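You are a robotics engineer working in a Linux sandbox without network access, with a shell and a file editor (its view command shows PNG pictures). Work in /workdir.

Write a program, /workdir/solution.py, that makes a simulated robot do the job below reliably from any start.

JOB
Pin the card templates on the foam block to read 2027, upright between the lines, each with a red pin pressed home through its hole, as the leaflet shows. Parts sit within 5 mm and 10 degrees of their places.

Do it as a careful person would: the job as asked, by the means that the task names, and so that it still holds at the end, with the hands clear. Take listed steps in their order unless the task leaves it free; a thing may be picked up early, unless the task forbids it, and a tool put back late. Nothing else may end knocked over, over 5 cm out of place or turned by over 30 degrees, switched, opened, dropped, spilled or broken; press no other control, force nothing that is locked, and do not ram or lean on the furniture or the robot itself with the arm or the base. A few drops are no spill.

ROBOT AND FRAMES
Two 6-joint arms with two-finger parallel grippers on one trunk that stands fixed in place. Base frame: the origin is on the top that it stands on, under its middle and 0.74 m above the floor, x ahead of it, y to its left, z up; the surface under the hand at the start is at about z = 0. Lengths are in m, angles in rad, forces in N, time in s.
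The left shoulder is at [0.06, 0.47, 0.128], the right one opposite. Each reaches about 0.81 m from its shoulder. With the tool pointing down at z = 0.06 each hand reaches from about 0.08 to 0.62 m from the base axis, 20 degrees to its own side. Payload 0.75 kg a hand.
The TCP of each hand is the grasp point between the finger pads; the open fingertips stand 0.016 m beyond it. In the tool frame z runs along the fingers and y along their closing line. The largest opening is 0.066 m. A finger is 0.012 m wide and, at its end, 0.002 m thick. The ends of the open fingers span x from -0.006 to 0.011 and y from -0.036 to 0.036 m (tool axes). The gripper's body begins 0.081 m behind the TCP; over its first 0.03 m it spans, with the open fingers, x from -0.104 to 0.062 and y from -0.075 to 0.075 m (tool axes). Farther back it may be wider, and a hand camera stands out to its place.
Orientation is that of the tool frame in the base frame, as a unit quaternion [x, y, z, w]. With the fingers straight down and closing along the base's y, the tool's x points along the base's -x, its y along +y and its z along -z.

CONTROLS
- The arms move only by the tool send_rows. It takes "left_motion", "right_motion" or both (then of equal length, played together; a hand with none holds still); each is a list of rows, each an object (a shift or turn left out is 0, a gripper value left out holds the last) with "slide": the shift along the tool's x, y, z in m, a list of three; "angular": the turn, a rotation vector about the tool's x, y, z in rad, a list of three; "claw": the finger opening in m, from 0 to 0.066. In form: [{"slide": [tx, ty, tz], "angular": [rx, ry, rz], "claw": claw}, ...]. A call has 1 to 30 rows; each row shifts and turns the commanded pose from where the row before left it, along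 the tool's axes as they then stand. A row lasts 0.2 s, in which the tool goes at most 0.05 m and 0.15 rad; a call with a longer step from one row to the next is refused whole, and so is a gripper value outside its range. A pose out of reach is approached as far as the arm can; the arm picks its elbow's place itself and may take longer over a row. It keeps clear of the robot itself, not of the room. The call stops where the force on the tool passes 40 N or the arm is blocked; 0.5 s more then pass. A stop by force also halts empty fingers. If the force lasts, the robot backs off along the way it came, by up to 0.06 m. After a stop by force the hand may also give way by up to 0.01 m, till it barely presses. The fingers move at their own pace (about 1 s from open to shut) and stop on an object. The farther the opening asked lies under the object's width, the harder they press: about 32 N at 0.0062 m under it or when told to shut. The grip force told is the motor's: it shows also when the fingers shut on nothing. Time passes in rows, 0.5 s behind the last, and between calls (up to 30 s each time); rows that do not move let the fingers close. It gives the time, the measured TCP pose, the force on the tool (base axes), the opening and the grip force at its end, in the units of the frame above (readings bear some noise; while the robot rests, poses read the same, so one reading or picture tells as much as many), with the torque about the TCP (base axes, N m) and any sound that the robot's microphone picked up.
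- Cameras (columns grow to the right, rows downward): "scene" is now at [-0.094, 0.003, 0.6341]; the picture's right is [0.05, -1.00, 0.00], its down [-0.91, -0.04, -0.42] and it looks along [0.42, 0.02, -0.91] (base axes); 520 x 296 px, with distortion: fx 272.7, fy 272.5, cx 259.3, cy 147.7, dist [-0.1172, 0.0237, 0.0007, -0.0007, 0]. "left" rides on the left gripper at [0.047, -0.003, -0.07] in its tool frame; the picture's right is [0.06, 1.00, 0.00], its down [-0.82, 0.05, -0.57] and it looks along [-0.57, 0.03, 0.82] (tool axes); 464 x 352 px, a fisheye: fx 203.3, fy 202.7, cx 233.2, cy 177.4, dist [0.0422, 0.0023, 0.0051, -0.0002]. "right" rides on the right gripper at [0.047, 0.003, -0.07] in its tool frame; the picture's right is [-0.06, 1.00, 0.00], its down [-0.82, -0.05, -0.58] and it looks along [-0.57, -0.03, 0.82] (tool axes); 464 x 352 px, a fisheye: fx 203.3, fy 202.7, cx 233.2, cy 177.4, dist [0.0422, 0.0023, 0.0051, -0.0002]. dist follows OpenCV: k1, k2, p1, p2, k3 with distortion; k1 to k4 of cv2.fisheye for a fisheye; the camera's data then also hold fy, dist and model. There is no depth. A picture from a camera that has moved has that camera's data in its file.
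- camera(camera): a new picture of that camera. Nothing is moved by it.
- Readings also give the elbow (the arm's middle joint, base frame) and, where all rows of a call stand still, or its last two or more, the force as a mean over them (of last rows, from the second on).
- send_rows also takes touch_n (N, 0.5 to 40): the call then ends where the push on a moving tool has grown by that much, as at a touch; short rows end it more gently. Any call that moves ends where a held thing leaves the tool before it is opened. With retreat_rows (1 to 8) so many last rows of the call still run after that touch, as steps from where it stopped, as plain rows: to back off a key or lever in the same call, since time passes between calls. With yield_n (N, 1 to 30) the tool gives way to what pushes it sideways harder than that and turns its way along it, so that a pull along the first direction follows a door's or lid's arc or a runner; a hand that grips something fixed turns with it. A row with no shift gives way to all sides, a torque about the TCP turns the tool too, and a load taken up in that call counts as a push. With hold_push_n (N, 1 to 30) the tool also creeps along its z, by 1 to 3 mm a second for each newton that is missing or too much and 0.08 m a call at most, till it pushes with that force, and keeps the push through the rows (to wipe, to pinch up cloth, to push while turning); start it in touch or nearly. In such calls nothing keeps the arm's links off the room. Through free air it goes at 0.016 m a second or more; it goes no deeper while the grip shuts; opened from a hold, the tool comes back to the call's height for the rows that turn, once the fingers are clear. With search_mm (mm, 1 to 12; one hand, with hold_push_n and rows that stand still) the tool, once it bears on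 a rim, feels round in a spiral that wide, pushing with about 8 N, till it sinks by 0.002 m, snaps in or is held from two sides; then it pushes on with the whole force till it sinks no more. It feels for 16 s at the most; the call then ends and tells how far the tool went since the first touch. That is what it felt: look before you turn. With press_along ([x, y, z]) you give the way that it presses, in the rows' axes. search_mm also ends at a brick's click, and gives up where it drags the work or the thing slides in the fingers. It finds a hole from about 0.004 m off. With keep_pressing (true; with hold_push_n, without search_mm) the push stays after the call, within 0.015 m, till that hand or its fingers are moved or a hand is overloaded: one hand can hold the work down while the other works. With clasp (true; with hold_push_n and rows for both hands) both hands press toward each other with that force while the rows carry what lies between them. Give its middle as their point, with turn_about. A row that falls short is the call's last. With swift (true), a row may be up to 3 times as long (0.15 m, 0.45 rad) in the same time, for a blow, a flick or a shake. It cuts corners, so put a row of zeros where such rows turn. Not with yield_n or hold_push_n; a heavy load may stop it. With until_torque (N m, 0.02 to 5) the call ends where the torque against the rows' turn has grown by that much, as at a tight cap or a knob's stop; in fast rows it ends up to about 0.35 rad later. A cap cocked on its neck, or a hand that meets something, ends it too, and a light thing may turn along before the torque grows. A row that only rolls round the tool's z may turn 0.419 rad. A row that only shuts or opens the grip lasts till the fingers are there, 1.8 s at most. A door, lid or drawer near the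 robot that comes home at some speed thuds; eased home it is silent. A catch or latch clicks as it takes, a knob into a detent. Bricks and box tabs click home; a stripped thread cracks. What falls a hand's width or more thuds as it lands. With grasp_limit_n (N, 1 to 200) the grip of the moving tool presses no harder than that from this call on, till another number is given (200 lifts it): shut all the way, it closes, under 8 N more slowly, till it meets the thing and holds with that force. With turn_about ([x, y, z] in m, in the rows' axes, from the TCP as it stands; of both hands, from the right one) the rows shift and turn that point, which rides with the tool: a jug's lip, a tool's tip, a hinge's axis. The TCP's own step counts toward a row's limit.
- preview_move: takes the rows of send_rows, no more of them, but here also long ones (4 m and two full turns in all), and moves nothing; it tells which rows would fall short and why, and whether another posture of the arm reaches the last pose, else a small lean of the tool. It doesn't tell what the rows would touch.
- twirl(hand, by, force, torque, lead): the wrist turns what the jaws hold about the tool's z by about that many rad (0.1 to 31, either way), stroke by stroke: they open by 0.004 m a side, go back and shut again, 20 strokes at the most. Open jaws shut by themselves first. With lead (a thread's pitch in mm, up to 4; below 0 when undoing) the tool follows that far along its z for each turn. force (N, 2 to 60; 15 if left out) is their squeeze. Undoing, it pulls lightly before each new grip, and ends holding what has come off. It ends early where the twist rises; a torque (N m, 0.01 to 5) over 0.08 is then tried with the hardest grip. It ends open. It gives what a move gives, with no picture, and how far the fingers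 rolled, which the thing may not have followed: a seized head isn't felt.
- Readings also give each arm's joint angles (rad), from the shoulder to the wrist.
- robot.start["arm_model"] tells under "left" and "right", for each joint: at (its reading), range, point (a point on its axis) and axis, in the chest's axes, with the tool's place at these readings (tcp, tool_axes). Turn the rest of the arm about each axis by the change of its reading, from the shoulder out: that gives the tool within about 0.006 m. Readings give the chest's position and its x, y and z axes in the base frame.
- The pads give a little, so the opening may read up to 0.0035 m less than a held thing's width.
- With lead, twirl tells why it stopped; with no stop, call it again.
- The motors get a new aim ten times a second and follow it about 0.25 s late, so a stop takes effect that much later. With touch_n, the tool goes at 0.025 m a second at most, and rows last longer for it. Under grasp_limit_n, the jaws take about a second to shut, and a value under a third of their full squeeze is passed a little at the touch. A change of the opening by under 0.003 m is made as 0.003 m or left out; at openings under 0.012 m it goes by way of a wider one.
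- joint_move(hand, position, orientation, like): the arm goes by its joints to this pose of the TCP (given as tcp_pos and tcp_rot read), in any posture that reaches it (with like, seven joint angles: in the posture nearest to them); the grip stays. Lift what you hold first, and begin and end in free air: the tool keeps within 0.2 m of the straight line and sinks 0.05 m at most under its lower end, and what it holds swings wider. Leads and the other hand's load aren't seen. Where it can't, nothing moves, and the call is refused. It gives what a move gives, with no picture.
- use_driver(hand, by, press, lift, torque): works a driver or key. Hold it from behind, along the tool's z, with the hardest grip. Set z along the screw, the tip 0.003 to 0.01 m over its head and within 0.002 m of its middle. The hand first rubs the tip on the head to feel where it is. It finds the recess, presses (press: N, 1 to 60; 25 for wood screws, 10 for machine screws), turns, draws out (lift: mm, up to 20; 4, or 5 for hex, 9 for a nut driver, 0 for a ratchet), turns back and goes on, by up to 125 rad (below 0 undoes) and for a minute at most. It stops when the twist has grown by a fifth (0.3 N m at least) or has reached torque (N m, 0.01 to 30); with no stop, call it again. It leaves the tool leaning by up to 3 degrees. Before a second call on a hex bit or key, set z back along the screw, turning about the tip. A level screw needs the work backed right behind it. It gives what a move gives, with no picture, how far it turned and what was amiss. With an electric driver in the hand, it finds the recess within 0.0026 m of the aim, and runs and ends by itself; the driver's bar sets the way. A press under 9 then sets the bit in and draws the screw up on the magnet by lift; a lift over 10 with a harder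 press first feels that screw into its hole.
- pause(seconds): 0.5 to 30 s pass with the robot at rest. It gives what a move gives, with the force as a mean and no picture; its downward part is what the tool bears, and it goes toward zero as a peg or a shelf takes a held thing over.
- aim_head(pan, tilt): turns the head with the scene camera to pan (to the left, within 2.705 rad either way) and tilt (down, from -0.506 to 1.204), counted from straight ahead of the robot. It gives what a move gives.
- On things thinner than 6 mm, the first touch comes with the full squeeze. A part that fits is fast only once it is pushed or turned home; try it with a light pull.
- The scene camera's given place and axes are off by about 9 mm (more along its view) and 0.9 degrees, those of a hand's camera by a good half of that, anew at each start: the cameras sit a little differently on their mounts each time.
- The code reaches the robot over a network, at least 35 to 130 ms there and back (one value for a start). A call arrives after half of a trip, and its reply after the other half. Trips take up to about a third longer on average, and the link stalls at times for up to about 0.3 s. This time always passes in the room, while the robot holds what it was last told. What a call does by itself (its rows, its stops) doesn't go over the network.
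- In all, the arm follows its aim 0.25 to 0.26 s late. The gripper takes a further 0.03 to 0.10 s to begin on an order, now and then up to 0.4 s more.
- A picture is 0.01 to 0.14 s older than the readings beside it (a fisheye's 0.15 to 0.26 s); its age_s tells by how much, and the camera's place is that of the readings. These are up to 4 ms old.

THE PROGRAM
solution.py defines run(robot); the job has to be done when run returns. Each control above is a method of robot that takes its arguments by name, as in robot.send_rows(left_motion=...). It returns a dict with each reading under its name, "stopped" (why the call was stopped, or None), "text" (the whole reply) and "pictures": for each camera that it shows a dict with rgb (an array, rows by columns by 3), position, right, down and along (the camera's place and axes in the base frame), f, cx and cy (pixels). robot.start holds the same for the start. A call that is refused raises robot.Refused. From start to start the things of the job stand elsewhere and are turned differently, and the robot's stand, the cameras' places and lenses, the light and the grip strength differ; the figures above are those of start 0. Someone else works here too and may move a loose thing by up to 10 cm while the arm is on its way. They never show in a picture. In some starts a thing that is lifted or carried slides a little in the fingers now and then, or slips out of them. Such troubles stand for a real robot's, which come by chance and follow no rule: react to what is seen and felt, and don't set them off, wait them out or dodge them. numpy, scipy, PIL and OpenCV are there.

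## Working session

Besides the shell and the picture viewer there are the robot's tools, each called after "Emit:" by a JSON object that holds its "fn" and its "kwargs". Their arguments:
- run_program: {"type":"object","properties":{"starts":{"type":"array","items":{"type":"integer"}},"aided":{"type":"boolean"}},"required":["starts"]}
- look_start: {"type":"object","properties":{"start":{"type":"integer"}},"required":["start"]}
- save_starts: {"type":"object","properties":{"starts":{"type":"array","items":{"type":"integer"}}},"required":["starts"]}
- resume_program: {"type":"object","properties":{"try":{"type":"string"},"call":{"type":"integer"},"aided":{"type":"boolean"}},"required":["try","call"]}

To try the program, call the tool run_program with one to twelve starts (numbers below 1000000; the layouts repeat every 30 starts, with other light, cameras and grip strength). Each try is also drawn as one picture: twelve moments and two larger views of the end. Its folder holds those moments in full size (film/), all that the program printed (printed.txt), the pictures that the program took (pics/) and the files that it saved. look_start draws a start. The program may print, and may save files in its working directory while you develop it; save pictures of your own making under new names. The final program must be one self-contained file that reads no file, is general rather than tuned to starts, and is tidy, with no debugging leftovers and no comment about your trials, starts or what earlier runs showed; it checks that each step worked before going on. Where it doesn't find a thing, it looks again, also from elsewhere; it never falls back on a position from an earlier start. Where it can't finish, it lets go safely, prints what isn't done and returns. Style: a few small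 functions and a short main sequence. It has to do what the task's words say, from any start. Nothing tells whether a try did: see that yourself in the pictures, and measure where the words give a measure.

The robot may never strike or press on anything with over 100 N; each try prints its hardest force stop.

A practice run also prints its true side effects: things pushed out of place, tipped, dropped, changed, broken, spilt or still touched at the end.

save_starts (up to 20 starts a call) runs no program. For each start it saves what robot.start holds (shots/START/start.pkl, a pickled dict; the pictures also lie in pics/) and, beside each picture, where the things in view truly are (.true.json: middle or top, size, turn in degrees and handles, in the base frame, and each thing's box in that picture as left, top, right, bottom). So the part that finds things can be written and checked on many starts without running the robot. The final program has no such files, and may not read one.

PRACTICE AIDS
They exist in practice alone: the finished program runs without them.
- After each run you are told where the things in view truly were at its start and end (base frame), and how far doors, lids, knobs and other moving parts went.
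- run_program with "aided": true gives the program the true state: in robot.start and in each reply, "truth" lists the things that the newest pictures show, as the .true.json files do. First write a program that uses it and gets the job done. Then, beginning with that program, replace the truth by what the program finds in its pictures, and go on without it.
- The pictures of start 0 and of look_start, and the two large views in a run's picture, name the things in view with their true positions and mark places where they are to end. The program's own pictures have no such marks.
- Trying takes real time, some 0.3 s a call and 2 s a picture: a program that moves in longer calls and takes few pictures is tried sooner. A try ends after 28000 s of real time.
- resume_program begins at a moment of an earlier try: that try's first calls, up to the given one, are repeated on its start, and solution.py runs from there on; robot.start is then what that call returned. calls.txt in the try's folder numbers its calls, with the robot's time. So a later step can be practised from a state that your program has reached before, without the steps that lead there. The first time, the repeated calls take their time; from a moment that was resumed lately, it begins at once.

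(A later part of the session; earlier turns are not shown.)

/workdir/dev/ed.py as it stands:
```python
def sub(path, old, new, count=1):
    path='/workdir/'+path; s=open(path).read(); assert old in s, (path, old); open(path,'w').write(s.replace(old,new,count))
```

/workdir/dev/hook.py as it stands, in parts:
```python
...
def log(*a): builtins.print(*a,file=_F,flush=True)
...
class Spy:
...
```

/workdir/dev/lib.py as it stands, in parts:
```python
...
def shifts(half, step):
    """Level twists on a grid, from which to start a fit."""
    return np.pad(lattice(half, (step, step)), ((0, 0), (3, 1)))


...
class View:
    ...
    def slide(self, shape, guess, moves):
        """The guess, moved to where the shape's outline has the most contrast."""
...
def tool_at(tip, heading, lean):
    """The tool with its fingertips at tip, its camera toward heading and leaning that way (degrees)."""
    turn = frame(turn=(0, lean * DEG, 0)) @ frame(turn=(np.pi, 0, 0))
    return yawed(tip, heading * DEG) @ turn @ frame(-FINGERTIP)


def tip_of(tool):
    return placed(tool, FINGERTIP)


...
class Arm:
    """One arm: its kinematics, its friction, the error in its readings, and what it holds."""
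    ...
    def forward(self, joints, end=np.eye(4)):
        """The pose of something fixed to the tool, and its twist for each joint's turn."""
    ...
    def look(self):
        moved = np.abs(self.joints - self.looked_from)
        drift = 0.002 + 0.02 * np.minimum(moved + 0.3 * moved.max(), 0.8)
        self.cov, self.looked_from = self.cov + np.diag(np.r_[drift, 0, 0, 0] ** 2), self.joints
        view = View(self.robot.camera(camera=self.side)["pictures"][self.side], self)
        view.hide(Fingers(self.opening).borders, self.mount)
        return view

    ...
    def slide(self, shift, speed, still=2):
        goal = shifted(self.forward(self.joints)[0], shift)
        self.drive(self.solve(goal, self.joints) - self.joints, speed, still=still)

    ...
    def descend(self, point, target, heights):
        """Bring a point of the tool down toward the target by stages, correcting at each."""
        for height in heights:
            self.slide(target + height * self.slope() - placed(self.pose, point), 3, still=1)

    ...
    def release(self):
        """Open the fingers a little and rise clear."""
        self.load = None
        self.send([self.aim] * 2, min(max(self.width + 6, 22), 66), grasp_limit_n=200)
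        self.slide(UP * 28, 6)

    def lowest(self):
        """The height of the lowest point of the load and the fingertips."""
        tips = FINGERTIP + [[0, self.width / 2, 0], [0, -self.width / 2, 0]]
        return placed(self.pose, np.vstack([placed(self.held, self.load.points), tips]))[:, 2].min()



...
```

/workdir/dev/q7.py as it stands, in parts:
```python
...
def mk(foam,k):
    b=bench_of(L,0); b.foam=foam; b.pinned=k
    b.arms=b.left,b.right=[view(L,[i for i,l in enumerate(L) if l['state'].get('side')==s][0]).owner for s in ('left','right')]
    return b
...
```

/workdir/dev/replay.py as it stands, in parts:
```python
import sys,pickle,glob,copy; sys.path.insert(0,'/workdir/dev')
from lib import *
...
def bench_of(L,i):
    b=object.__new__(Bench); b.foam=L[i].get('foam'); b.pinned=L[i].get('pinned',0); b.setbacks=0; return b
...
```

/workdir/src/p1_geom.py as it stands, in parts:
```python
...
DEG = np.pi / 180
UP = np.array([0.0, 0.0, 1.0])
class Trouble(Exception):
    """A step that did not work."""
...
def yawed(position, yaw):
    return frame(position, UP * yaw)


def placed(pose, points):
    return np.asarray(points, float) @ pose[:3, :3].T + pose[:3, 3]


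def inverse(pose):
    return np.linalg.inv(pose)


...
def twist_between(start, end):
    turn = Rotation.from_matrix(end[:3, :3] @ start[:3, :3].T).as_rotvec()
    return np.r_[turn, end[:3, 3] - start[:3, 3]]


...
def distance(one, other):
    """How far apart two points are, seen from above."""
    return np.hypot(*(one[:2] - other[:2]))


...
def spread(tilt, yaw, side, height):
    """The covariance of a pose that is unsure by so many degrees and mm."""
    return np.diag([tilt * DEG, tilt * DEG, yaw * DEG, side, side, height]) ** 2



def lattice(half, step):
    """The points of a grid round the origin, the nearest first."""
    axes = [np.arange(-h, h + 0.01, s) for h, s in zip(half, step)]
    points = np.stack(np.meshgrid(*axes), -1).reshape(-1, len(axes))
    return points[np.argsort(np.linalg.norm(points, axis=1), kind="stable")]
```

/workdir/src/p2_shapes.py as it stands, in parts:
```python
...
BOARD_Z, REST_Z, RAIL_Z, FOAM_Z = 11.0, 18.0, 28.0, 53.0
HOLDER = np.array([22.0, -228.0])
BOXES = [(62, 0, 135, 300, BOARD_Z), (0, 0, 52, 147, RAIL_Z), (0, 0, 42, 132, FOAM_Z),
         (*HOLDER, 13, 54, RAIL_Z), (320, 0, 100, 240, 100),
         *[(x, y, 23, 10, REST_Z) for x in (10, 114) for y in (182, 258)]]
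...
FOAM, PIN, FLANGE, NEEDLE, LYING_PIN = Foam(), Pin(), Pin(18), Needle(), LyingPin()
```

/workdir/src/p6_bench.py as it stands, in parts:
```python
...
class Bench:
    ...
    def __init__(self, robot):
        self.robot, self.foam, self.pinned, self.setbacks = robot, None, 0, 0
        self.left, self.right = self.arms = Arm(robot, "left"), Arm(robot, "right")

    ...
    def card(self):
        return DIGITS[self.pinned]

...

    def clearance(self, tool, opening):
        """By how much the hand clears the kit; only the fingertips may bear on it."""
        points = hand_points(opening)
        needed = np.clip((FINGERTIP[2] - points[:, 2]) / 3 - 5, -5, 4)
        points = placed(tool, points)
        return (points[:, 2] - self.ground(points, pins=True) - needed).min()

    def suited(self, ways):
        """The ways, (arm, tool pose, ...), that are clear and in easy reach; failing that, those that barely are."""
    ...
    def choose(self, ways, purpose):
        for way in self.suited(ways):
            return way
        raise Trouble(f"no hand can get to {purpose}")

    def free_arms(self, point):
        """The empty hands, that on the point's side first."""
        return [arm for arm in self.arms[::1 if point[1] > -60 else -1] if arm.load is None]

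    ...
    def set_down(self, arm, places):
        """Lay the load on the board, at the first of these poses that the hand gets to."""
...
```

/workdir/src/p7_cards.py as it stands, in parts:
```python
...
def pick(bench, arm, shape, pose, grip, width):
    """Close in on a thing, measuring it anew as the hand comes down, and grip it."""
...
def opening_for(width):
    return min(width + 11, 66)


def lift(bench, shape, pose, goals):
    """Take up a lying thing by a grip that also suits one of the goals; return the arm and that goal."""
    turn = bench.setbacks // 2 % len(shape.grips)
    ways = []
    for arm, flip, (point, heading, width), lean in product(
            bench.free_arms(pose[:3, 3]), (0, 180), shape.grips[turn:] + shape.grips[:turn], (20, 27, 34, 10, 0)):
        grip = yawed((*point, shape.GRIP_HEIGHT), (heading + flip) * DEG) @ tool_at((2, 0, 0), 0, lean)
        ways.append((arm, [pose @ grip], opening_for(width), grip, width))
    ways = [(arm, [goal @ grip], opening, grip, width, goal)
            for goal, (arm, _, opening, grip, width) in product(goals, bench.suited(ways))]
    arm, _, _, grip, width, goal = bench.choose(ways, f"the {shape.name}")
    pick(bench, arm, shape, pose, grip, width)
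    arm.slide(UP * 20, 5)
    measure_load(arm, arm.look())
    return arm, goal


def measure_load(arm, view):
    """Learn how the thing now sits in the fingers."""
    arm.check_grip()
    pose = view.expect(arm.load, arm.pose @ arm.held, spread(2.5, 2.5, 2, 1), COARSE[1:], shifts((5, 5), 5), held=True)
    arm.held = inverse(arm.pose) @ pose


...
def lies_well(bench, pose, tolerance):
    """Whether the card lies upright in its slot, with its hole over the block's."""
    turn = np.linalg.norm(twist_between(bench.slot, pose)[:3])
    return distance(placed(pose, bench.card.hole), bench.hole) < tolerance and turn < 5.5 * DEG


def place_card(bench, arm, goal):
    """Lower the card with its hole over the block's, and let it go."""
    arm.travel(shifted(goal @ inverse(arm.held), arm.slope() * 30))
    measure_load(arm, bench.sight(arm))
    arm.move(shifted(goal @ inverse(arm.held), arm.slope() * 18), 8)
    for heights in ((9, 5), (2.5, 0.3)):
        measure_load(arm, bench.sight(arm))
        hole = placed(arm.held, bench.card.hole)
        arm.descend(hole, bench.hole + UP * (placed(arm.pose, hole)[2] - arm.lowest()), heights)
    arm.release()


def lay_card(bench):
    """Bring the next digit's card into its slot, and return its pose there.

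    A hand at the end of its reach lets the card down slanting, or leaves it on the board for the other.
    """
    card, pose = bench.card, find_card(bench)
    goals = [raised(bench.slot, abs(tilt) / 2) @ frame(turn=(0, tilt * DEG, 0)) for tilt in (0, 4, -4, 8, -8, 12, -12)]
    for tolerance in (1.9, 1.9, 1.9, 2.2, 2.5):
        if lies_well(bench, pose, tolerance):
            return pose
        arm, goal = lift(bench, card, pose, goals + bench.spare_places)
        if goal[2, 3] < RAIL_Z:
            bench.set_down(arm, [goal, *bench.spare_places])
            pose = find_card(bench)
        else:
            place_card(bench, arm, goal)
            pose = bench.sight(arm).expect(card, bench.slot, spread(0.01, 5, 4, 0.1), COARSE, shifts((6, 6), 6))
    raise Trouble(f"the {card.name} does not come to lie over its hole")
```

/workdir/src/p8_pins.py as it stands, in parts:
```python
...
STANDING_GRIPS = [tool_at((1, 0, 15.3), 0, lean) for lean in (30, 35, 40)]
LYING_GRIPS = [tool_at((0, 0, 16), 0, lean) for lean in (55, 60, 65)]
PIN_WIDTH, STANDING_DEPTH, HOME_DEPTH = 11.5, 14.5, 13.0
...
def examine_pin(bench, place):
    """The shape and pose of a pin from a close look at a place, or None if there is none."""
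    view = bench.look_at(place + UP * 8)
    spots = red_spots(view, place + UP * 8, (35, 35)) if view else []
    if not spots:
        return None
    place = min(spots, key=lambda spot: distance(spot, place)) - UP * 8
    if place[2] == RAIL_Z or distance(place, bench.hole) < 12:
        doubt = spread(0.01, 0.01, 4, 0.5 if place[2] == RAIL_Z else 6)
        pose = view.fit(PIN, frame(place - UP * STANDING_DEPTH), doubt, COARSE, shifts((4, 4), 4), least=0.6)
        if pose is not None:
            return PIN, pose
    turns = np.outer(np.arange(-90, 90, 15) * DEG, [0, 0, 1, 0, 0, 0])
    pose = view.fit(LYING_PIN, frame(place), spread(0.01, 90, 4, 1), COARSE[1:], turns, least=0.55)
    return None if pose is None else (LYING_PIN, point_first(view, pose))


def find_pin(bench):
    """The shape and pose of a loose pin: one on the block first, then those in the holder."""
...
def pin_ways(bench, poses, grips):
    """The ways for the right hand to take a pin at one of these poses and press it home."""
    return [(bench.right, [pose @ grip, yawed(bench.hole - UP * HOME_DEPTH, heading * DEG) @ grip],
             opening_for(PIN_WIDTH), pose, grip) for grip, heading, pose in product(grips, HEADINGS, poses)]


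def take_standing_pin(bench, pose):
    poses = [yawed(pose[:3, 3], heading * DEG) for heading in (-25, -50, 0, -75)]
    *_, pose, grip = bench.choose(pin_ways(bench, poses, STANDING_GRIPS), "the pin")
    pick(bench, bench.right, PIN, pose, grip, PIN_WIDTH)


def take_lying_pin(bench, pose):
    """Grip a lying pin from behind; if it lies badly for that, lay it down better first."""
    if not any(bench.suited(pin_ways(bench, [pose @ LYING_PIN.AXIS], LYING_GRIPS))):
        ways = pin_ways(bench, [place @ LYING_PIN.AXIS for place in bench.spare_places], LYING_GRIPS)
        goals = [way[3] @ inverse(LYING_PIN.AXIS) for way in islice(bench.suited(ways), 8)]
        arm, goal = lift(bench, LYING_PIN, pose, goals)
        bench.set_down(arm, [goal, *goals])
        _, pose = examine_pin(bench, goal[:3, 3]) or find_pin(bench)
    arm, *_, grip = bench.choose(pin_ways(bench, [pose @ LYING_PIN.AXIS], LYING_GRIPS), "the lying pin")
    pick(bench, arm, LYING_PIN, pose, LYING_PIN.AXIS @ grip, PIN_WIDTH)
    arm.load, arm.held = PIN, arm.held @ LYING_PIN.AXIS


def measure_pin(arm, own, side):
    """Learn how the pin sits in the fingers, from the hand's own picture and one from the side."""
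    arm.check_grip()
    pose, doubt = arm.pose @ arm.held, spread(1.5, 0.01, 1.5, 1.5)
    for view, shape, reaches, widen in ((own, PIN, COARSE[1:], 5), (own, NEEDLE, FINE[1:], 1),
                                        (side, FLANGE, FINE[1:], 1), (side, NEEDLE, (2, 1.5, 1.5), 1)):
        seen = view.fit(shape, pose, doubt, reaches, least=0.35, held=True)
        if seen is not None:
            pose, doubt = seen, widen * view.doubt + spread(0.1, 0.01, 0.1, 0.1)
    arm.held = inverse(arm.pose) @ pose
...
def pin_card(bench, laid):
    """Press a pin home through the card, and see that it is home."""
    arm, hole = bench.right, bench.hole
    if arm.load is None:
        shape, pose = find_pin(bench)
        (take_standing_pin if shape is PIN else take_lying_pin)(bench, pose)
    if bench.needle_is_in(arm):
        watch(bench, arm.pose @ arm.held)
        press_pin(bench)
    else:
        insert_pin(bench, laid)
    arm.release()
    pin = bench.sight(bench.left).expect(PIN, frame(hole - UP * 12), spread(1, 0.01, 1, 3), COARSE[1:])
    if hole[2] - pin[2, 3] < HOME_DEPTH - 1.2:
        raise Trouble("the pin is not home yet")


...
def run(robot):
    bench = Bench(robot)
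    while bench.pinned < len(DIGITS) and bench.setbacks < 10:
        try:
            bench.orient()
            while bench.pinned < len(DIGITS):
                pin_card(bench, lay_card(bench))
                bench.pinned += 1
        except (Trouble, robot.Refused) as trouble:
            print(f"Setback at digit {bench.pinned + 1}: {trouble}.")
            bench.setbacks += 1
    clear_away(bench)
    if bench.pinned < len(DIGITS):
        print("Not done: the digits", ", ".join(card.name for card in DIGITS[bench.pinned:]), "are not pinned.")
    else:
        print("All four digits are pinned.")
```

```bash
cd /workdir; cat > /tmp/e.py <<'E'
import sys; sys.path.insert(0,'/workdir/dev')
from ed import sub
sub('src/p7_cards.py','''def lift(bench, shape, pose, goals):
    """Take up a lying thing by a grip that also suits one of the goals; return the arm and that goal."""
    turn = bench.setbacks // 2 % len(shape.grips)
    ways = []
    for arm, flip, (point, heading, width), lean in product(
            bench.free_arms(pose[:3, 3]), (0, 180), shape.grips[turn:] + shape.grips[:turn], (20, 27, 34, 10, 0)):
        grip = yawed((*point, shape.GRIP_HEIGHT), (heading + flip) * DEG) @ tool_at((2, 0, 0), 0, lean)
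        ways.append((arm, [pose @ grip], opening_for(width), grip, width))
    ways = [(arm, [goal @ grip], opening, grip, width, goal)
            for goal, (arm, _, opening, grip, width) in product(goals, bench.suited(ways))]
    arm, _, _, grip, width, goal = bench.choose(ways, f"the {shape.name}")
    pick(bench, arm, shape, pose, grip, width)
    arm.slide(UP * 20, 5)
    measure_load(arm, arm.look())
    return arm, goal
''','''def grips_on(shape, pose, misses):
    """The grips on a lying thing, (tool pose, width), the best first; each miss puts another first.

    Off its rest only the fingers' very tips get beside a card: they take a stroke, or stand upright.
    """
    flat = abs(pose[2, 3] - REST_Z) > 3
    grips = sorted(shape.grips, key=lambda grip: flat and grip[2] > 20)
    turn = misses % len(grips)
    for flip, (point, heading, width) in product((0, 180), grips[turn:] + grips[:turn]):
        for lean in (0, 7) if flat and width > 20 else (20, 27, 34, 10, 0):
            yield yawed((*point, shape.GRIP_HEIGHT), (heading + flip) * DEG) @ tool_at((2, 0, 0), 0, lean), width


def lift(bench, shape, pose, goals):
    """Take up a lying thing by a grip that also suits one of the goals; return the arm and that goal."""
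    ways = [(arm, [pose @ grip], opening_for(width), grip, width)
            for arm, (grip, width) in product(bench.free_arms(pose[:3, 3]), grips_on(shape, pose, bench.misses))]
    ways = [(arm, [goal @ grip], opening, grip, width, goal)
            for goal, (arm, _, opening, grip, width) in product(goals, bench.suited(ways))]
    arm, _, _, grip, width, goal = bench.choose(ways, f"the {shape.name}")
    bench.misses += 1
    pick(bench, arm, shape, pose, grip, width)
    arm.slide(UP * 20, 5)
    measure_load(arm, arm.look())
    bench.misses = 0
    return arm, goal
''')
sub('src/p6_bench.py','''        self.robot, self.foam, self.pinned, self.setbacks = robot, None, 0, 0
''','''        self.robot, self.foam = robot, None
        self.pinned = self.setbacks = self.misses = 0
''')
sub('src/p7_cards.py','''        arm.descend(hole, bench.hole + UP * (placed(arm.pose, hole)[2] - arm.lowest()), heights)
    arm.release()
''','''        target = bench.hole + UP * (placed(arm.pose, hole)[2] - arm.lowest())
        arm.descend(hole, target, heights)
    for _ in range(3):
        if distance(placed(arm.pose, hole), target) > 1.3:
            arm.descend(hole, target, (0.3,))
    arm.release()
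''')
sub('src/p7_cards.py','''    for tolerance in (1.9, 1.9, 1.9, 2.2, 2.5):
        if lies_well(bench, pose, tolerance):
            return pose
        arm, goal = lift(bench, card, pose, goals + bench.spare_places)
''','''    for tries_left in range(4, -1, -1):
        if lies_well(bench, pose, 1.9 if tries_left > 1 else 2.5):
            return pose
        if not tries_left:
            raise Trouble(f"the {card.name} does not come to lie over its hole")
        arm, goal = lift(bench, card, pose, goals + bench.spare_places)
''')
sub('src/p7_cards.py','''shifts((6, 6), 6))
    raise Trouble(f"the {card.name} does not come to lie over its hole")
''','''shifts((6, 6), 6))
''')
sub('src/p8_pins.py','''    if place[2] == RAIL_Z or distance(place, bench.hole) < 12:
        doubt = spread(0.01, 0.01, 4, 0.5 if place[2] == RAIL_Z else 6)
''','''    in_holder = abs(place[2] - RAIL_Z) < 1
    if in_holder or distance(place, bench.hole) < 12:
        doubt = spread(0.01, 0.01, 4, 0.5 if in_holder else 6)
''')
sub('src/p8_pins.py','''def take_standing_pin(bench, pose):
    poses = [yawed(pose[:3, 3], heading * DEG) for heading in (-25, -50, 0, -75)]
    *_, pose, grip = bench.choose(pin_ways(bench, poses, STANDING_GRIPS), "the pin")
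    pick(bench, bench.right, PIN, pose, grip, PIN_WIDTH)


def take_lying_pin(bench, pose):
    """Grip a lying pin from behind; if it lies badly for that, lay it down better first."""
    if not any(bench.suited(pin_ways(bench, [pose @ LYING_PIN.AXIS], LYING_GRIPS))):
        ways = pin_ways(bench, [place @ LYING_PIN.AXIS for place in bench.spare_places], LYING_GRIPS)
        goals = [way[3] @ inverse(LYING_PIN.AXIS) for way in islice(bench.suited(ways), 8)]
        arm, goal = lift(bench, LYING_PIN, pose, goals)
        bench.set_down(arm, [goal, *goals])
        _, pose = examine_pin(bench, goal[:3, 3]) or find_pin(bench)
    arm, *_, grip = bench.choose(pin_ways(bench, [pose @ LYING_PIN.AXIS], LYING_GRIPS), "the lying pin")
    pick(bench, arm, LYING_PIN, pose, LYING_PIN.AXIS @ grip, PIN_WIDTH)
    arm.load, arm.held = PIN, arm.held @ LYING_PIN.AXIS
''','''def take_standing_pin(bench, pose):
    poses = [yawed(pose[:3, 3], heading * DEG) for heading in (-25, -50, 0, -75)]
    arm, *_, pose, grip = bench.choose(pin_ways(bench, poses, STANDING_GRIPS), "the pin")
    pick(bench, arm, PIN, pose, grip, PIN_WIDTH)


def take_lying_pin(bench, pose):
    """Grip a lying pin from behind; if it lies badly for that, only lay it down better."""
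    axis = LYING_PIN.AXIS
    for arm, *_, grip in bench.suited(pin_ways(bench, [pose @ axis], LYING_GRIPS)):
        pick(bench, arm, LYING_PIN, pose, axis @ grip, PIN_WIDTH)
        arm.load, arm.held = PIN, arm.held @ axis
        return
    ways = pin_ways(bench, [place @ axis for place in bench.spare_places], LYING_GRIPS)
    goals = [way[3] @ inverse(axis) for way in islice(bench.suited(ways), 8)] + bench.spare_places
    arm, goal = lift(bench, LYING_PIN, pose, goals)
    bench.set_down(arm, [goal, *goals])


def take_pin(bench):
    """See to it that the right hand holds a pin."""
    for _ in range(4):
        if bench.right.load is None:
            shape, pose = find_pin(bench)
            (take_standing_pin if shape is PIN else take_lying_pin)(bench, pose)
    if bench.right.load is None:
        raise Trouble("no pin lies so that it can be pressed in")
''')
sub('src/p8_pins.py','''    if arm.load is None:
        shape, pose = find_pin(bench)
        (take_standing_pin if shape is PIN else take_lying_pin)(bench, pose)
    if bench.needle''','''    take_pin(bench)
    if bench.needle''')
sub('src/p8_pins.py','bench.setbacks < 10','bench.setbacks < PATIENCE')
sub('src/p8_pins.py','''the job

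def clear''','''the job

PATIENCE = 15


def clear''')
sub('src/p1_geom.py','** 2\n\n\n\ndef lattice','** 2\n\n\ndef lattice')
sub('src/p2_shapes.py','''HOLDER = np.array([22.0, -228.0])
''','')
sub('src/p2_shapes.py','(*HOLDER, 13','(22, -228, 13')
sub('dev/q7.py','b=bench_of(L,0);','b=bench_of(L,0); b.misses=0;')
E
python3 /tmp/e.py
cat > dev/inject.py <<'E'

# ---- injected drops
import random
RND=random.Random(os.urandom(8)); BUDGET=dict(card=2,pin=2); INJ=[None]
_spy=Spy.__getattr__
def spy(s,name):
    f=_spy(s,name)
    def call(**k):
        if name=='send_rows' and INJ[0]:
            side,n,claw=INJ[0]; INJ[0]=None; rows=k[side+'_motion']; rows[min(n,len(rows)-1)]['claw']=claw
        return f(**k)
    return call
Spy.__getattr__=spy
_drive=Arm.drive
def drive(s,way,speed,claw=None,still=2,bend=lambda j:j):
    kind='card' if isinstance(s.load,Card) else 'pin'
    if s.load and speed>=20 and BUDGET[kind] and RND.random()<(0.4 if speed==35 else 0.08):
        BUDGET[kind]-=1; part=RND.uniform(0.15,1)
        span=twist_between(s.forward(s.joints)[0],s.forward(s.joints+way*part)[0])
        count=int(max(np.linalg.norm(span[3:]),320*np.linalg.norm(way*part))/speed)+1
        INJ[0]=(s.side,max(count-2,0),min(s.width+12,66)/1000)
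        _drive(s,way*part,speed,None,2,bend)
        log('INJECT',kind,'at',placed(inverse(BENCH[0].foam),tip_of(s.pose)),'call',SPY[0].n); s.width=min(s.width+6,60); s.release(); raise Trouble('injected drop')
    _drive(s,way,speed,claw,still,bend)
Arm.drive=drive
E
./mk.sh dev dev/inject.py; cd dev; timeout 550 python3 q7.py
```

```text
(131, 0) 2s
   l w44 h0 l19>h0 l19 t0 r59 | pin h-25 l29>h-35 l29 | lying h90 l35>h-34 l54
   l w44 h0 l19>h0 l19 t0 r32 | pin h-25 l29>h-35 l29 | lying h90 l35>h-34 l54
   l w44 h0 l19>h0 l19 t0 r29 | pin h-25 l29>h-35 l29 | lying h90 l35>h-34 l54
   l w14 h90 l19>h90 l23 t11 r17 | pin h-25 l29>h-35 l29 | lying h90 l35>h-34 l54
(131, 50) 2s
   l w44 h0 l19>h0 l19 t0 r71 | pin h-25 l40>h-34 l40 | lying h90 l35>h-34 l54
   l w44 h0 l19>h0 l19 t0 r44 | pin h-25 l29>h-35 l29 | lying h90 l35>h-34 l54
   l w44 h0 l19>h0 l19 t0 r41 | pin h-25 l29>h-35 l29 | lying h90 l35>h-34 l54
   l w46 h0 l19>h0 l19 t0 r35 | pin h-25 l29>h-35 l29 | lying h90 l35>h-34 l54
(131, -50) 4s
   l w44 h0 l19>h0 l19 t0 r47 | pin h-25 l29>h-35 l29 | lying h90 l35>h-34 l54
   l w44 h0 l19>h0 l19 t0 r20 | pin h-25 l29>h-35 l29 | lying h90 l35>h-34 l54
   l w44 h0 l10>h0 l10 t0 r21 RELAY[100   0] r w14 h-45 l19>h-45 l19 t0 r36 | pin h-25 l29>h-35 l29 | lying h90 l35>h-34 l54
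   l w14 h90 l19>h90 l19 t0 r84 RELAY[100   0] r w14 h-26 l19>h-26 l19 t0 r55 | pin h-25 l29>h-35 l29 | lying h90 l35>h-34 l54
(181, 0) 2s
   l w44 h0 l19>h0 l19 t0 r99 | pin h-25 l29>h-35 l29 | lying h90 l35>h-34 l54
   l w44 h0 l19>h0 l19 t0 r81 | pin h-25 l29>h-35 l29 | lying h90 l35>h-34 l54
   l w44 h0 l19>h0 l19 t0 r33 | pin h-25 l29>h-35 l29 | lying h90 l35>h-34 l54
   l w14 h90 l19>h90 l19 t0 r25 | pin h-25 l29>h-35 l29 | lying h90 l35>h-34 l54
(181, 50) 2s
   l w44 h0 l19>h0 l19 t0 r91 | pin h-25 l29>h-64 l30 | lying h90 l35>h-34 l54
   l w44 h0 l19>h0 l19 t0 r93 | pin h-25 l29>h-35 l29 | lying h90 l35>h-34 l54
   l w44 h0 l19>h0 l19 t0 r77 | pin h-25 l29>h-35 l29 | lying h90 l35>h-34 l54
   l w14 h90 l19>h90 l19 t0 r37 | pin h-25 l29>h-35 l29 | lying h90 l35>h-34 l54
(231, -100) 3s
   l w44 h0 l19>h0 l19 t0 r36 | pin h-25 l29>h-35 l29 | lying h90 l35>h-34 l54
   l w58 h90 l19>h90 l19 t0 r56 | pin h-25 l29>h-35 l29 | lying h90 l35>h-34 l54
   l w58 h90 l26>h90 l26 t0 r39 | pin h-25 l29>h-35 l29 | lying h90 l35>h-34 l54
   l w14 h90 l34>h90 l34 t7 r16 | pin h-25 l29>h-35 l29 | lying h90 l35>h-34 l54
(231, 50) 5s
   l w44 h0 l19>h0 l19 t0 r83 | pin h-25 l29>h-64 l30 | lying -
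   l w44 h0 l19>h0 l19 t0 r99 | pin h-25 l29>h-50 l29 | lying h90 l35>h-34 l54
   l w44 h0 l19>h0 l19 t0 r56 | pin h-25 l29>h-35 l29 | lying h90 l35>h-34 l54
   l w14 h90 l19>h90 l19 t0 r86 | pin h-25 l29>h-35 l29 | lying h90 l35>h-34 l54
(231, 100) 6s
   l w44 h0 l19>h0 l19 t0 r63 | pin h-25 l40>h-78 l40 | lying -
   l w44 h0 l19>h0 l19 t0 r86 | pin h-25 l29>h-64 l30 | lying h90 l35>h-49 l54
   l w44 h0 l19>h0 l19 t0 r46 | pin h-25 l29>h-35 l29 | lying h90 l35>h-34 l54
   l w14 h90 l19>h90 l19 t0 r98 | pin h-25 l29>h-35 l29 | lying h90 l35>h-34 l54
```

Emit:
{"fn": "run_program", "kwargs": {"starts": [15,16,17,18,19,20,21,22], "aided": true}}

```text
start 15: the program ran to its end; ended at 782 s after 513 calls; force stops 14, the hardest at 45 N; side effects: none; picture: runs/025_start15/film.png
truly, at the start (base frame, m): punched card two middle [0.295, 0.182, 0.019], turned -90.0 degrees; punched card nought middle [0.191, 0.182, 0.019], turned -90.0 degrees; punched card two middle [0.191, 0.258, 0.019], turned -90.0 degrees; punched card seven middle [0.295, 0.258, 0.019], turned -90.0 degrees; red push pin middle [0.203, -0.186, 0.029], turned -90.0 degrees; red push pin middle [0.203, -0.214, 0.029], turned -90.0 degrees; red push pin middle [0.203, -0.242, 0.029], turned -90.0 degrees; red push pin middle [0.203, -0.27, 0.029], turned -90.0 degrees; template leaflet middle [0.509, -0.053, 0.133], turned -86.0 degrees; template work board middle [0.243, 0.0, 0.014], turned -90.0 degrees; ruled foam block middle [0.181, 0.0, 0.032], turned -90.0 degrees
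truly, at the end (base frame, m): punched card two middle [0.18, 0.094, 0.054], turned -91.0 degrees; punched card nought middle [0.191, 0.182, 0.019], turned -90.0 degrees; punched card two middle [0.191, 0.258, 0.019], turned -90.0 degrees; punched card seven middle [0.295, 0.258, 0.019], turned -90.0 degrees; red push pin middle [0.203, -0.186, 0.029], turned -90.0 degrees; red push pin middle [0.203, -0.214, 0.029], turned -90.0 degrees; red push pin middle [0.202, -0.241, 0.029], turned -93.0 degrees; red push pin middle [0.203, -0.269, 0.029], turned -98.0 degrees; ruled foam block middle [0.18, 0.0, 0.032], turned -90.0 degrees; template work board middle [0.243, 0.0, 0.014], turned -90.0 degrees; template leaflet middle [0.509, -0.053, 0.133], turned -86.0 degrees
stop); the commanded pose is now the measured one.
Setback at digit 1: stopped in row 6 (right hand): the force on the tool passed its limit at 42 N (the readings are from after the stop); the commanded pose is now the measured one.
Setback at digit 1: stopped in row 6 (right hand): the force on the tool passed its limit at 44 N (the readings are from after the stop); the commanded pose is now the measured one.
Setback at digit 1: stopped in row 6 (right hand): the force on the tool passed its limit at 45 N (the readings are from after the stop); the commanded pose is now the measured one.
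Setback at digit 1: stopped in row 6 (right hand): the force on the tool passed its limit at 44 N (the readings are from after the stop); the commanded pose is now the measured one.
Setback at digit 1: stopped in row 6 (right hand): the force on the tool passed its limit at 44 N (the readings are from after the stop); the commanded pose is now the measured one.
Setback at digit 1: stopped in row 7 (right hand): the force on the tool passed its limit at 43 N (the readings are from after the stop); the commanded pose is now the measured one.
Setback at digit 1: stopped in row 8 (right hand): the force on the tool passed its limit at 45 N (the readings are from after the stop); the commanded pose is now the measured one.
Setback at digit 1: stopped in row 6 (right hand): the force on the tool passed its limit at 42 N (the readings are from after the stop); the commanded pose is now the measured one.
Setback at digit 1: stopped in row 6 (right hand): the force on the tool passed its limit at 41 N (the readings are from after the stop); the commanded pose is now the measured one.
Setback at digit 1: stopped in row 6 (right hand): the force on the tool passed its limit at 40 N (the readings are from after the stop); the commanded pose is now the measured one.
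Setback at digit 1: stopped in row 5 (right hand): the force on the tool passed its limit at 43 N (the readings are from after the stop); the commanded pose is now the measured one.
Setback at digit 1: injected drop.
Setback at digit 1: stopped in row 8 (right hand): the force on the tool passed its limit at 40 N (the readings are from after the stop); the commanded pose is now the measured one.
Setback at digit 1: stopped in row 6 (right hand): the force on the tool passed its limit at 41 N (the readings are from after the stop); the commanded pose is now the measured one.
Not done: the digits 2, 0, 2, 7 are not pinned.

start 16: the program ran to its end; ended at 708 s after 416 calls; force stops 0; side effects: none; picture: runs/025_start16/film.png
truly, at the start (base frame, m): punched card two middle [0.245, 0.182, 0.019], turned -90.0 degrees; punched card nought middle [0.141, 0.182, 0.019], turned -90.0 degrees; punched card two middle [0.141, 0.258, 0.019], turned -90.0 degrees; punched card seven middle [0.245, 0.258, 0.019], turned -90.0 degrees; red push pin middle [0.153, -0.186, 0.029], turned -90.0 degrees; red push pin middle [0.153, -0.214, 0.029], turned -90.0 degrees; red push pin middle [0.153, -0.242, 0.029], turned -90.0 degrees; red push pin middle [0.153, -0.27, 0.029], turned -90.0 degrees; template leaflet middle [0.477, -0.08, 0.133], turned -92.0 degrees; template work board middle [0.193, 0.0, 0.014], turned -90.0 degrees; ruled foam block middle [0.131, 0.0, 0.032], turned -90.0 degrees
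truly, at the end (base frame, m): punched card two middle [0.13, 0.094, 0.054], turned -91.0 degrees; punched card nought middle [0.141, 0.182, 0.019], turned -90.0 degrees; punched card two middle [0.15, 0.197, 0.021], turned -91.0 degrees; punched card seven middle [0.245, 0.258, 0.019], turned -90.0 degrees; red push pin middle [0.125, 0.095, 0.056], turned -107.0 degrees; template leaflet middle [0.477, -0.08, 0.133], turned -92.0 degrees; ruled foam block middle [0.131, 0.0, 0.032], turned -90.0 degrees; template work board middle [0.193, 0.0, 0.014], turned -90.0 degrees
Setback at digit 1: the block is not seen where it should be.
Setback at digit 1: the block is not seen where it should be.
Setback at digit 1: the block is not seen where it should be.
Setback at digit 1: the block is not seen where it should be.
Setback at digit 1: the block is not seen where it should be.
Setback at digit 1: injected drop.
Setback at digit 1: the block is not seen where it should be.
Setback at digit 1: injected drop.
Setback at digit 1: the left hand has no proper hold.
Setback at digit 1: the left hand has no proper hold.
Setback at digit 2: no loose 0 is in sight.
Setback at digit 2: the block is not seen where it should be.
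Setback at digit 2: the block is not seen where it should be.
Setback at digit 2: the block is not seen where it should be.
Setback at digit 2: no loose 0 is in sight.
Not done: the digits 0, 2, 7 are not pinned.

start 17: the program ran to its end; ended at 1079 s after 695 calls; force stops 0; side effects: none; picture: runs/025_start17/film.png
truly, at the start (base frame, m): punched card two middle [0.245, 0.182, 0.019], turned -90.0 degrees; punched card nought middle [0.141, 0.182, 0.019], turned -90.0 degrees; punched card two middle [0.141, 0.258, 0.019], turned -90.0 degrees; punched card seven middle [0.245, 0.258, 0.019], turned -90.0 degrees; red push pin middle [0.153, -0.186, 0.029], turned -90.0 degrees; red push pin middle [0.153, -0.214, 0.029], turned -90.0 degrees; red push pin middle [0.153, -0.242, 0.029], turned -90.0 degrees; red push pin middle [0.153, -0.27, 0.029], turned -90.0 degrees; template leaflet middle [0.462, -0.023, 0.133], turned -93.0 degrees; template work board middle [0.193, 0.0, 0.014], turned -90.0 degrees; ruled foam block middle [0.131, 0.0, 0.032], turned -90.0 degrees
truly, at the end (base frame, m): punched card two middle [0.131, 0.095, 0.054], turned -89.0 degrees; punched card nought middle [0.131, 0.034, 0.054], turned -95.0 degrees; punched card two middle [0.131, -0.032, 0.054], turned -91.0 degrees; punched card seven middle [0.131, -0.094, 0.054], turned -89.0 degrees; red push pin middle [0.153, 0.031, 0.056], turned -106.0 degrees; red push pin middle [0.125, -0.032, 0.056], turned -170.0 degrees; red push pin middle [0.126, 0.094, 0.056], turned -118.0 degrees; red push pin middle [0.131, -0.1, 0.056], turned 9.0 degrees; template work board middle [0.193, 0.0, 0.014], turned -90.0 degrees; ruled foam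 block middle [0.131, 0.0, 0.032], turned -90.0 degrees; template leaflet middle [0.462, -0.023, 0.133], turned -93.0 degrees
Setback at digit 1: injected drop.
Setback at digit 1: injected drop.
Setback at digit 1: injected drop.
Setback at digit 1: injected drop.
Setback at digit 2: the pin is not seen where it should be.
Setback at digit 3: the pin is not seen where it should be.
Setback at digit 3: the 2 is not seen where it should be.
All four digits are pinned.

start 18: the program ran to its end; ended at 958 s after 622 calls; force stops 0; side effects: none; picture: runs/025_start18/film.png
truly, at the start (base frame, m): punched card two middle [0.245, 0.232, 0.019], turned -90.0 degrees; punched card nought middle [0.141, 0.232, 0.019], turned -90.0 degrees; punched card two middle [0.141, 0.308, 0.019], turned -90.0 degrees; punched card seven middle [0.245, 0.308, 0.019], turned -90.0 degrees; red push pin middle [0.153, -0.136, 0.029], turned -90.0 degrees; red push pin middle [0.153, -0.164, 0.029], turned -90.0 degrees; red push pin middle [0.153, -0.192, 0.029], turned -90.0 degrees; red push pin middle [0.153, -0.22, 0.029], turned -90.0 degrees; template leaflet middle [0.458, 0.035, 0.133], turned -91.0 degrees; template work board middle [0.193, 0.05, 0.014], turned -90.0 degrees; ruled foam block middle [0.131, 0.05, 0.032], turned -90.0 degrees
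truly, at the end (base frame, m): punched card two middle [0.13, 0.142, 0.054], turned -92.0 degrees; punched card nought middle [0.13, 0.079, 0.054], turned -89.0 degrees; punched card two middle [0.131, 0.018, 0.054], turned -89.0 degrees; punched card seven middle [0.13, -0.046, 0.054], turned -89.0 degrees; red push pin middle [0.152, 0.081, 0.056], turned -102.0 degrees; red push pin middle [0.124, 0.144, 0.056], turned -106.0 degrees; red push pin middle [0.124, 0.018, 0.056], turned -49.0 degrees; red push pin middle [0.13, -0.05, 0.056], turned -80.0 degrees; template work board middle [0.193, 0.05, 0.014], turned -90.0 degrees; ruled foam block middle [0.13, 0.049, 0.032], turned -90.0 degrees; template leaflet middle [0.458, 0.035, 0.133], turned -91.0 degrees
Setback at digit 1: injected drop.
Setback at digit 1: injected drop.
Setback at digit 1: injected drop.
Setback at digit 4: injected drop.
All four digits are pinned.

start 19: the program ran to its end; ended at 1119 s after 720 calls; force stops 0; side effects: none; picture: runs/025_start19/film.png
truly, at the start (base frame, m): punched card two middle [0.245, 0.182, 0.019], turned -90.0 degrees; punched card nought middle [0.141, 0.182, 0.019], turned -90.0 degrees; punched card two middle [0.141, 0.258, 0.019], turned -90.0 degrees; punched card seven middle [0.245, 0.258, 0.019], turned -90.0 degrees; red push pin middle [0.153, -0.186, 0.029], turned -90.0 degrees; red push pin middle [0.153, -0.214, 0.029], turned -90.0 degrees; red push pin middle [0.153, -0.242, 0.029], turned -90.0 degrees; red push pin middle [0.153, -0.27, 0.029], turned -90.0 degrees; template leaflet middle [0.471, -0.034, 0.133], turned -90.0 degrees; ruled foam block middle [0.131, 0.0, 0.032], turned -90.0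 degrees; template work board middle [0.193, 0.0, 0.014], turned -90.0 degrees
truly, at the end (base frame, m): punched card two middle [0.132, 0.093, 0.054], turned -87.0 degrees; punched card nought middle [0.134, 0.033, 0.054], turned -89.0 degrees; punched card two middle [0.133, -0.032, 0.054], turned -89.0 degrees; punched card seven middle [0.131, -0.095, 0.054], turned -90.0 degrees; red push pin middle [0.125, -0.032, 0.056], turned -47.0 degrees; red push pin middle [0.151, 0.029, 0.071], turned -160.0 degrees; red push pin middle [0.125, 0.094, 0.056], turned -105.0 degrees; red push pin middle [0.131, -0.1, 0.056], turned -140.0 degrees; template work board middle [0.193, 0.0, 0.014], turned -90.0 degrees; ruled foam block middle [0.131, -0.001, 0.032], turned -90.0 degrees; template leaflet middle [0.471, -0.034, 0.133], turned -90.0 degrees
Setback at digit 1: injected drop.
Setback at digit 1: injected drop.
Setback at digit 1: injected drop.
Setback at digit 2: the pin is not seen where it should be.
Setback at digit 2: the pin is not home yet.
Setback at digit 3: injected drop.
All four digits are pinned.

start 20: the program ran to its end; ended at 712 s after 487 calls; force stops 0; side effects: none; picture: runs/025_start20/film.png
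truly, at the start (base frame, m): punched card two middle [0.245, 0.182, 0.019], turned -90.0 degrees; punched card nought middle [0.141, 0.182, 0.019], turned -90.0 degrees; punched card two middle [0.141, 0.258, 0.019], turned -90.0 degrees; punched card seven middle [0.245, 0.258, 0.019], turned -90.0 degrees; red push pin middle [0.153, -0.186, 0.029], turned -90.0 degrees; red push pin middle [0.153, -0.214, 0.029], turned -90.0 degrees; red push pin middle [0.153, -0.242, 0.029], turned -90.0 degrees; red push pin middle [0.153, -0.27, 0.029], turned -90.0 degrees; template leaflet middle [0.466, -0.06, 0.133], turned -85.0 degrees; template work board middle [0.193, 0.0, 0.014], turned -90.0 degrees; ruled foam block middle [0.131, 0.0, 0.032], turned -90.0 degrees
truly, at the end (base frame, m): punched card two middle [0.131, 0.094, 0.054], turned -90.0 degrees; punched card nought middle [0.131, 0.031, 0.054], turned -89.0 degrees; punched card two middle [0.131, -0.031, 0.054], turned -90.0 degrees; punched card seven middle [0.131, -0.095, 0.054], turned -90.0 degrees; red push pin middle [0.131, -0.1, 0.056], turned -107.0 degrees; red push pin middle [0.125, -0.032, 0.056], turned -107.0 degrees; red push pin middle [0.152, 0.031, 0.056], turned -108.0 degrees; red push pin middle [0.124, 0.094, 0.057], turned -103.0 degrees; template leaflet middle [0.466, -0.06, 0.133], turned -85.0 degrees; template work board middle [0.193, 0.0, 0.014], turned -90.0 degrees; ruled foam block middle [0.13, -0.001, 0.032], turned -90.0 degrees
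Setback at digit 1: injected drop.
Setback at digit 2: injected drop.
Setback at digit 2: injected drop.
Setback at digit 3: injected drop.
All four digits are pinned.

start 21: the program ran to its end; ended at 882 s after 580 calls; force stops 0; side effects: none; picture: runs/025_start21/film.png
truly, at the start (base frame, m): punched card two middle [0.295, 0.182, 0.019], turned -90.0 degrees; punched card nought middle [0.191, 0.182, 0.019], turned -90.0 degrees; punched card two middle [0.191, 0.258, 0.019], turned -90.0 degrees; punched card seven middle [0.295, 0.258, 0.019], turned -90.0 degrees; red push pin middle [0.203, -0.186, 0.029], turned -90.0 degrees; red push pin middle [0.203, -0.214, 0.029], turned -90.0 degrees; red push pin middle [0.203, -0.242, 0.029], turned -90.0 degrees; red push pin middle [0.203, -0.27, 0.029], turned -90.0 degrees; template leaflet middle [0.511, 0.024, 0.133], turned -88.0 degrees; template work board middle [0.243, 0.0, 0.014], turned -90.0 degrees; ruled foam block middle [0.181, 0.0, 0.032], turned -90.0 degrees
truly, at the end (base frame, m): punched card two middle [0.181, 0.092, 0.054], turned -92.0 degrees; punched card nought middle [0.18, 0.03, 0.054], turned -90.0 degrees; punched card two middle [0.181, -0.032, 0.054], turned -89.0 degrees; punched card seven middle [0.18, -0.094, 0.054], turned -87.0 degrees; red push pin middle [0.175, -0.032, 0.056], turned -106.0 degrees; red push pin middle [0.181, -0.1, 0.056], turned 4.0 degrees; red push pin middle [0.203, 0.031, 0.056], turned -126.0 degrees; red push pin middle [0.175, 0.094, 0.056], turned -111.0 degrees; ruled foam block middle [0.181, -0.001, 0.032], turned -90.0 degrees; template work board middle [0.243, 0.0, 0.014], turned -90.0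 degrees; template leaflet middle [0.511, 0.024, 0.133], turned -88.0 degrees
Setback at digit 1: injected drop.
Setback at digit 1: injected drop.
Setback at digit 3: injected drop.
Setback at digit 3: injected drop.
All four digits are pinned.

start 22: the program ran to its end; ended at 759 s after 517 calls; force stops 0; side effects: none; picture: runs/025_start22/film.png
truly, at the start (base frame, m): punched card two middle [0.295, 0.182, 0.019], turned -90.0 degrees; punched card nought middle [0.191, 0.182, 0.019], turned -90.0 degrees; punched card two middle [0.191, 0.258, 0.019], turned -90.0 degrees; punched card seven middle [0.295, 0.258, 0.019], turned -90.0 degrees; red push pin middle [0.203, -0.186, 0.029], turned -90.0 degrees; red push pin middle [0.203, -0.214, 0.029], turned -90.0 degrees; red push pin middle [0.203, -0.242, 0.029], turned -90.0 degrees; red push pin middle [0.203, -0.27, 0.029], turned -90.0 degrees; template leaflet middle [0.515, 0.026, 0.133], turned -92.0 degrees; template work board middle [0.243, 0.0, 0.014], turned -90.0 degrees; ruled foam block middle [0.181, 0.0, 0.032], turned -90.0 degrees
truly, at the end (base frame, m): punched card two middle [0.181, 0.094, 0.054], turned -90.0 degrees; punched card nought middle [0.18, 0.031, 0.054], turned -88.0 degrees; punched card two middle [0.181, -0.03, 0.054], turned -88.0 degrees; punched card seven middle [0.181, -0.093, 0.054], turned -89.0 degrees; red push pin middle [0.175, -0.031, 0.056], turned -101.0 degrees; red push pin middle [0.181, -0.099, 0.056], turned -50.0 degrees; red push pin middle [0.203, 0.032, 0.056], turned -101.0 degrees; red push pin middle [0.175, 0.095, 0.056], turned -102.0 degrees; ruled foam block middle [0.181, 0.001, 0.032],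 turned -90.0 degrees; template work board middle [0.243, 0.0, 0.014], turned -90.0 degrees; template leaflet middle [0.515, 0.026, 0.133], turned -92.0 degrees
Setback at digit 1: injected drop.
Setback at digit 1: injected drop.
Setback at digit 1: the 2 is not seen where it should be.
Setback at digit 3: injected drop.
All four digits are pinned.
```

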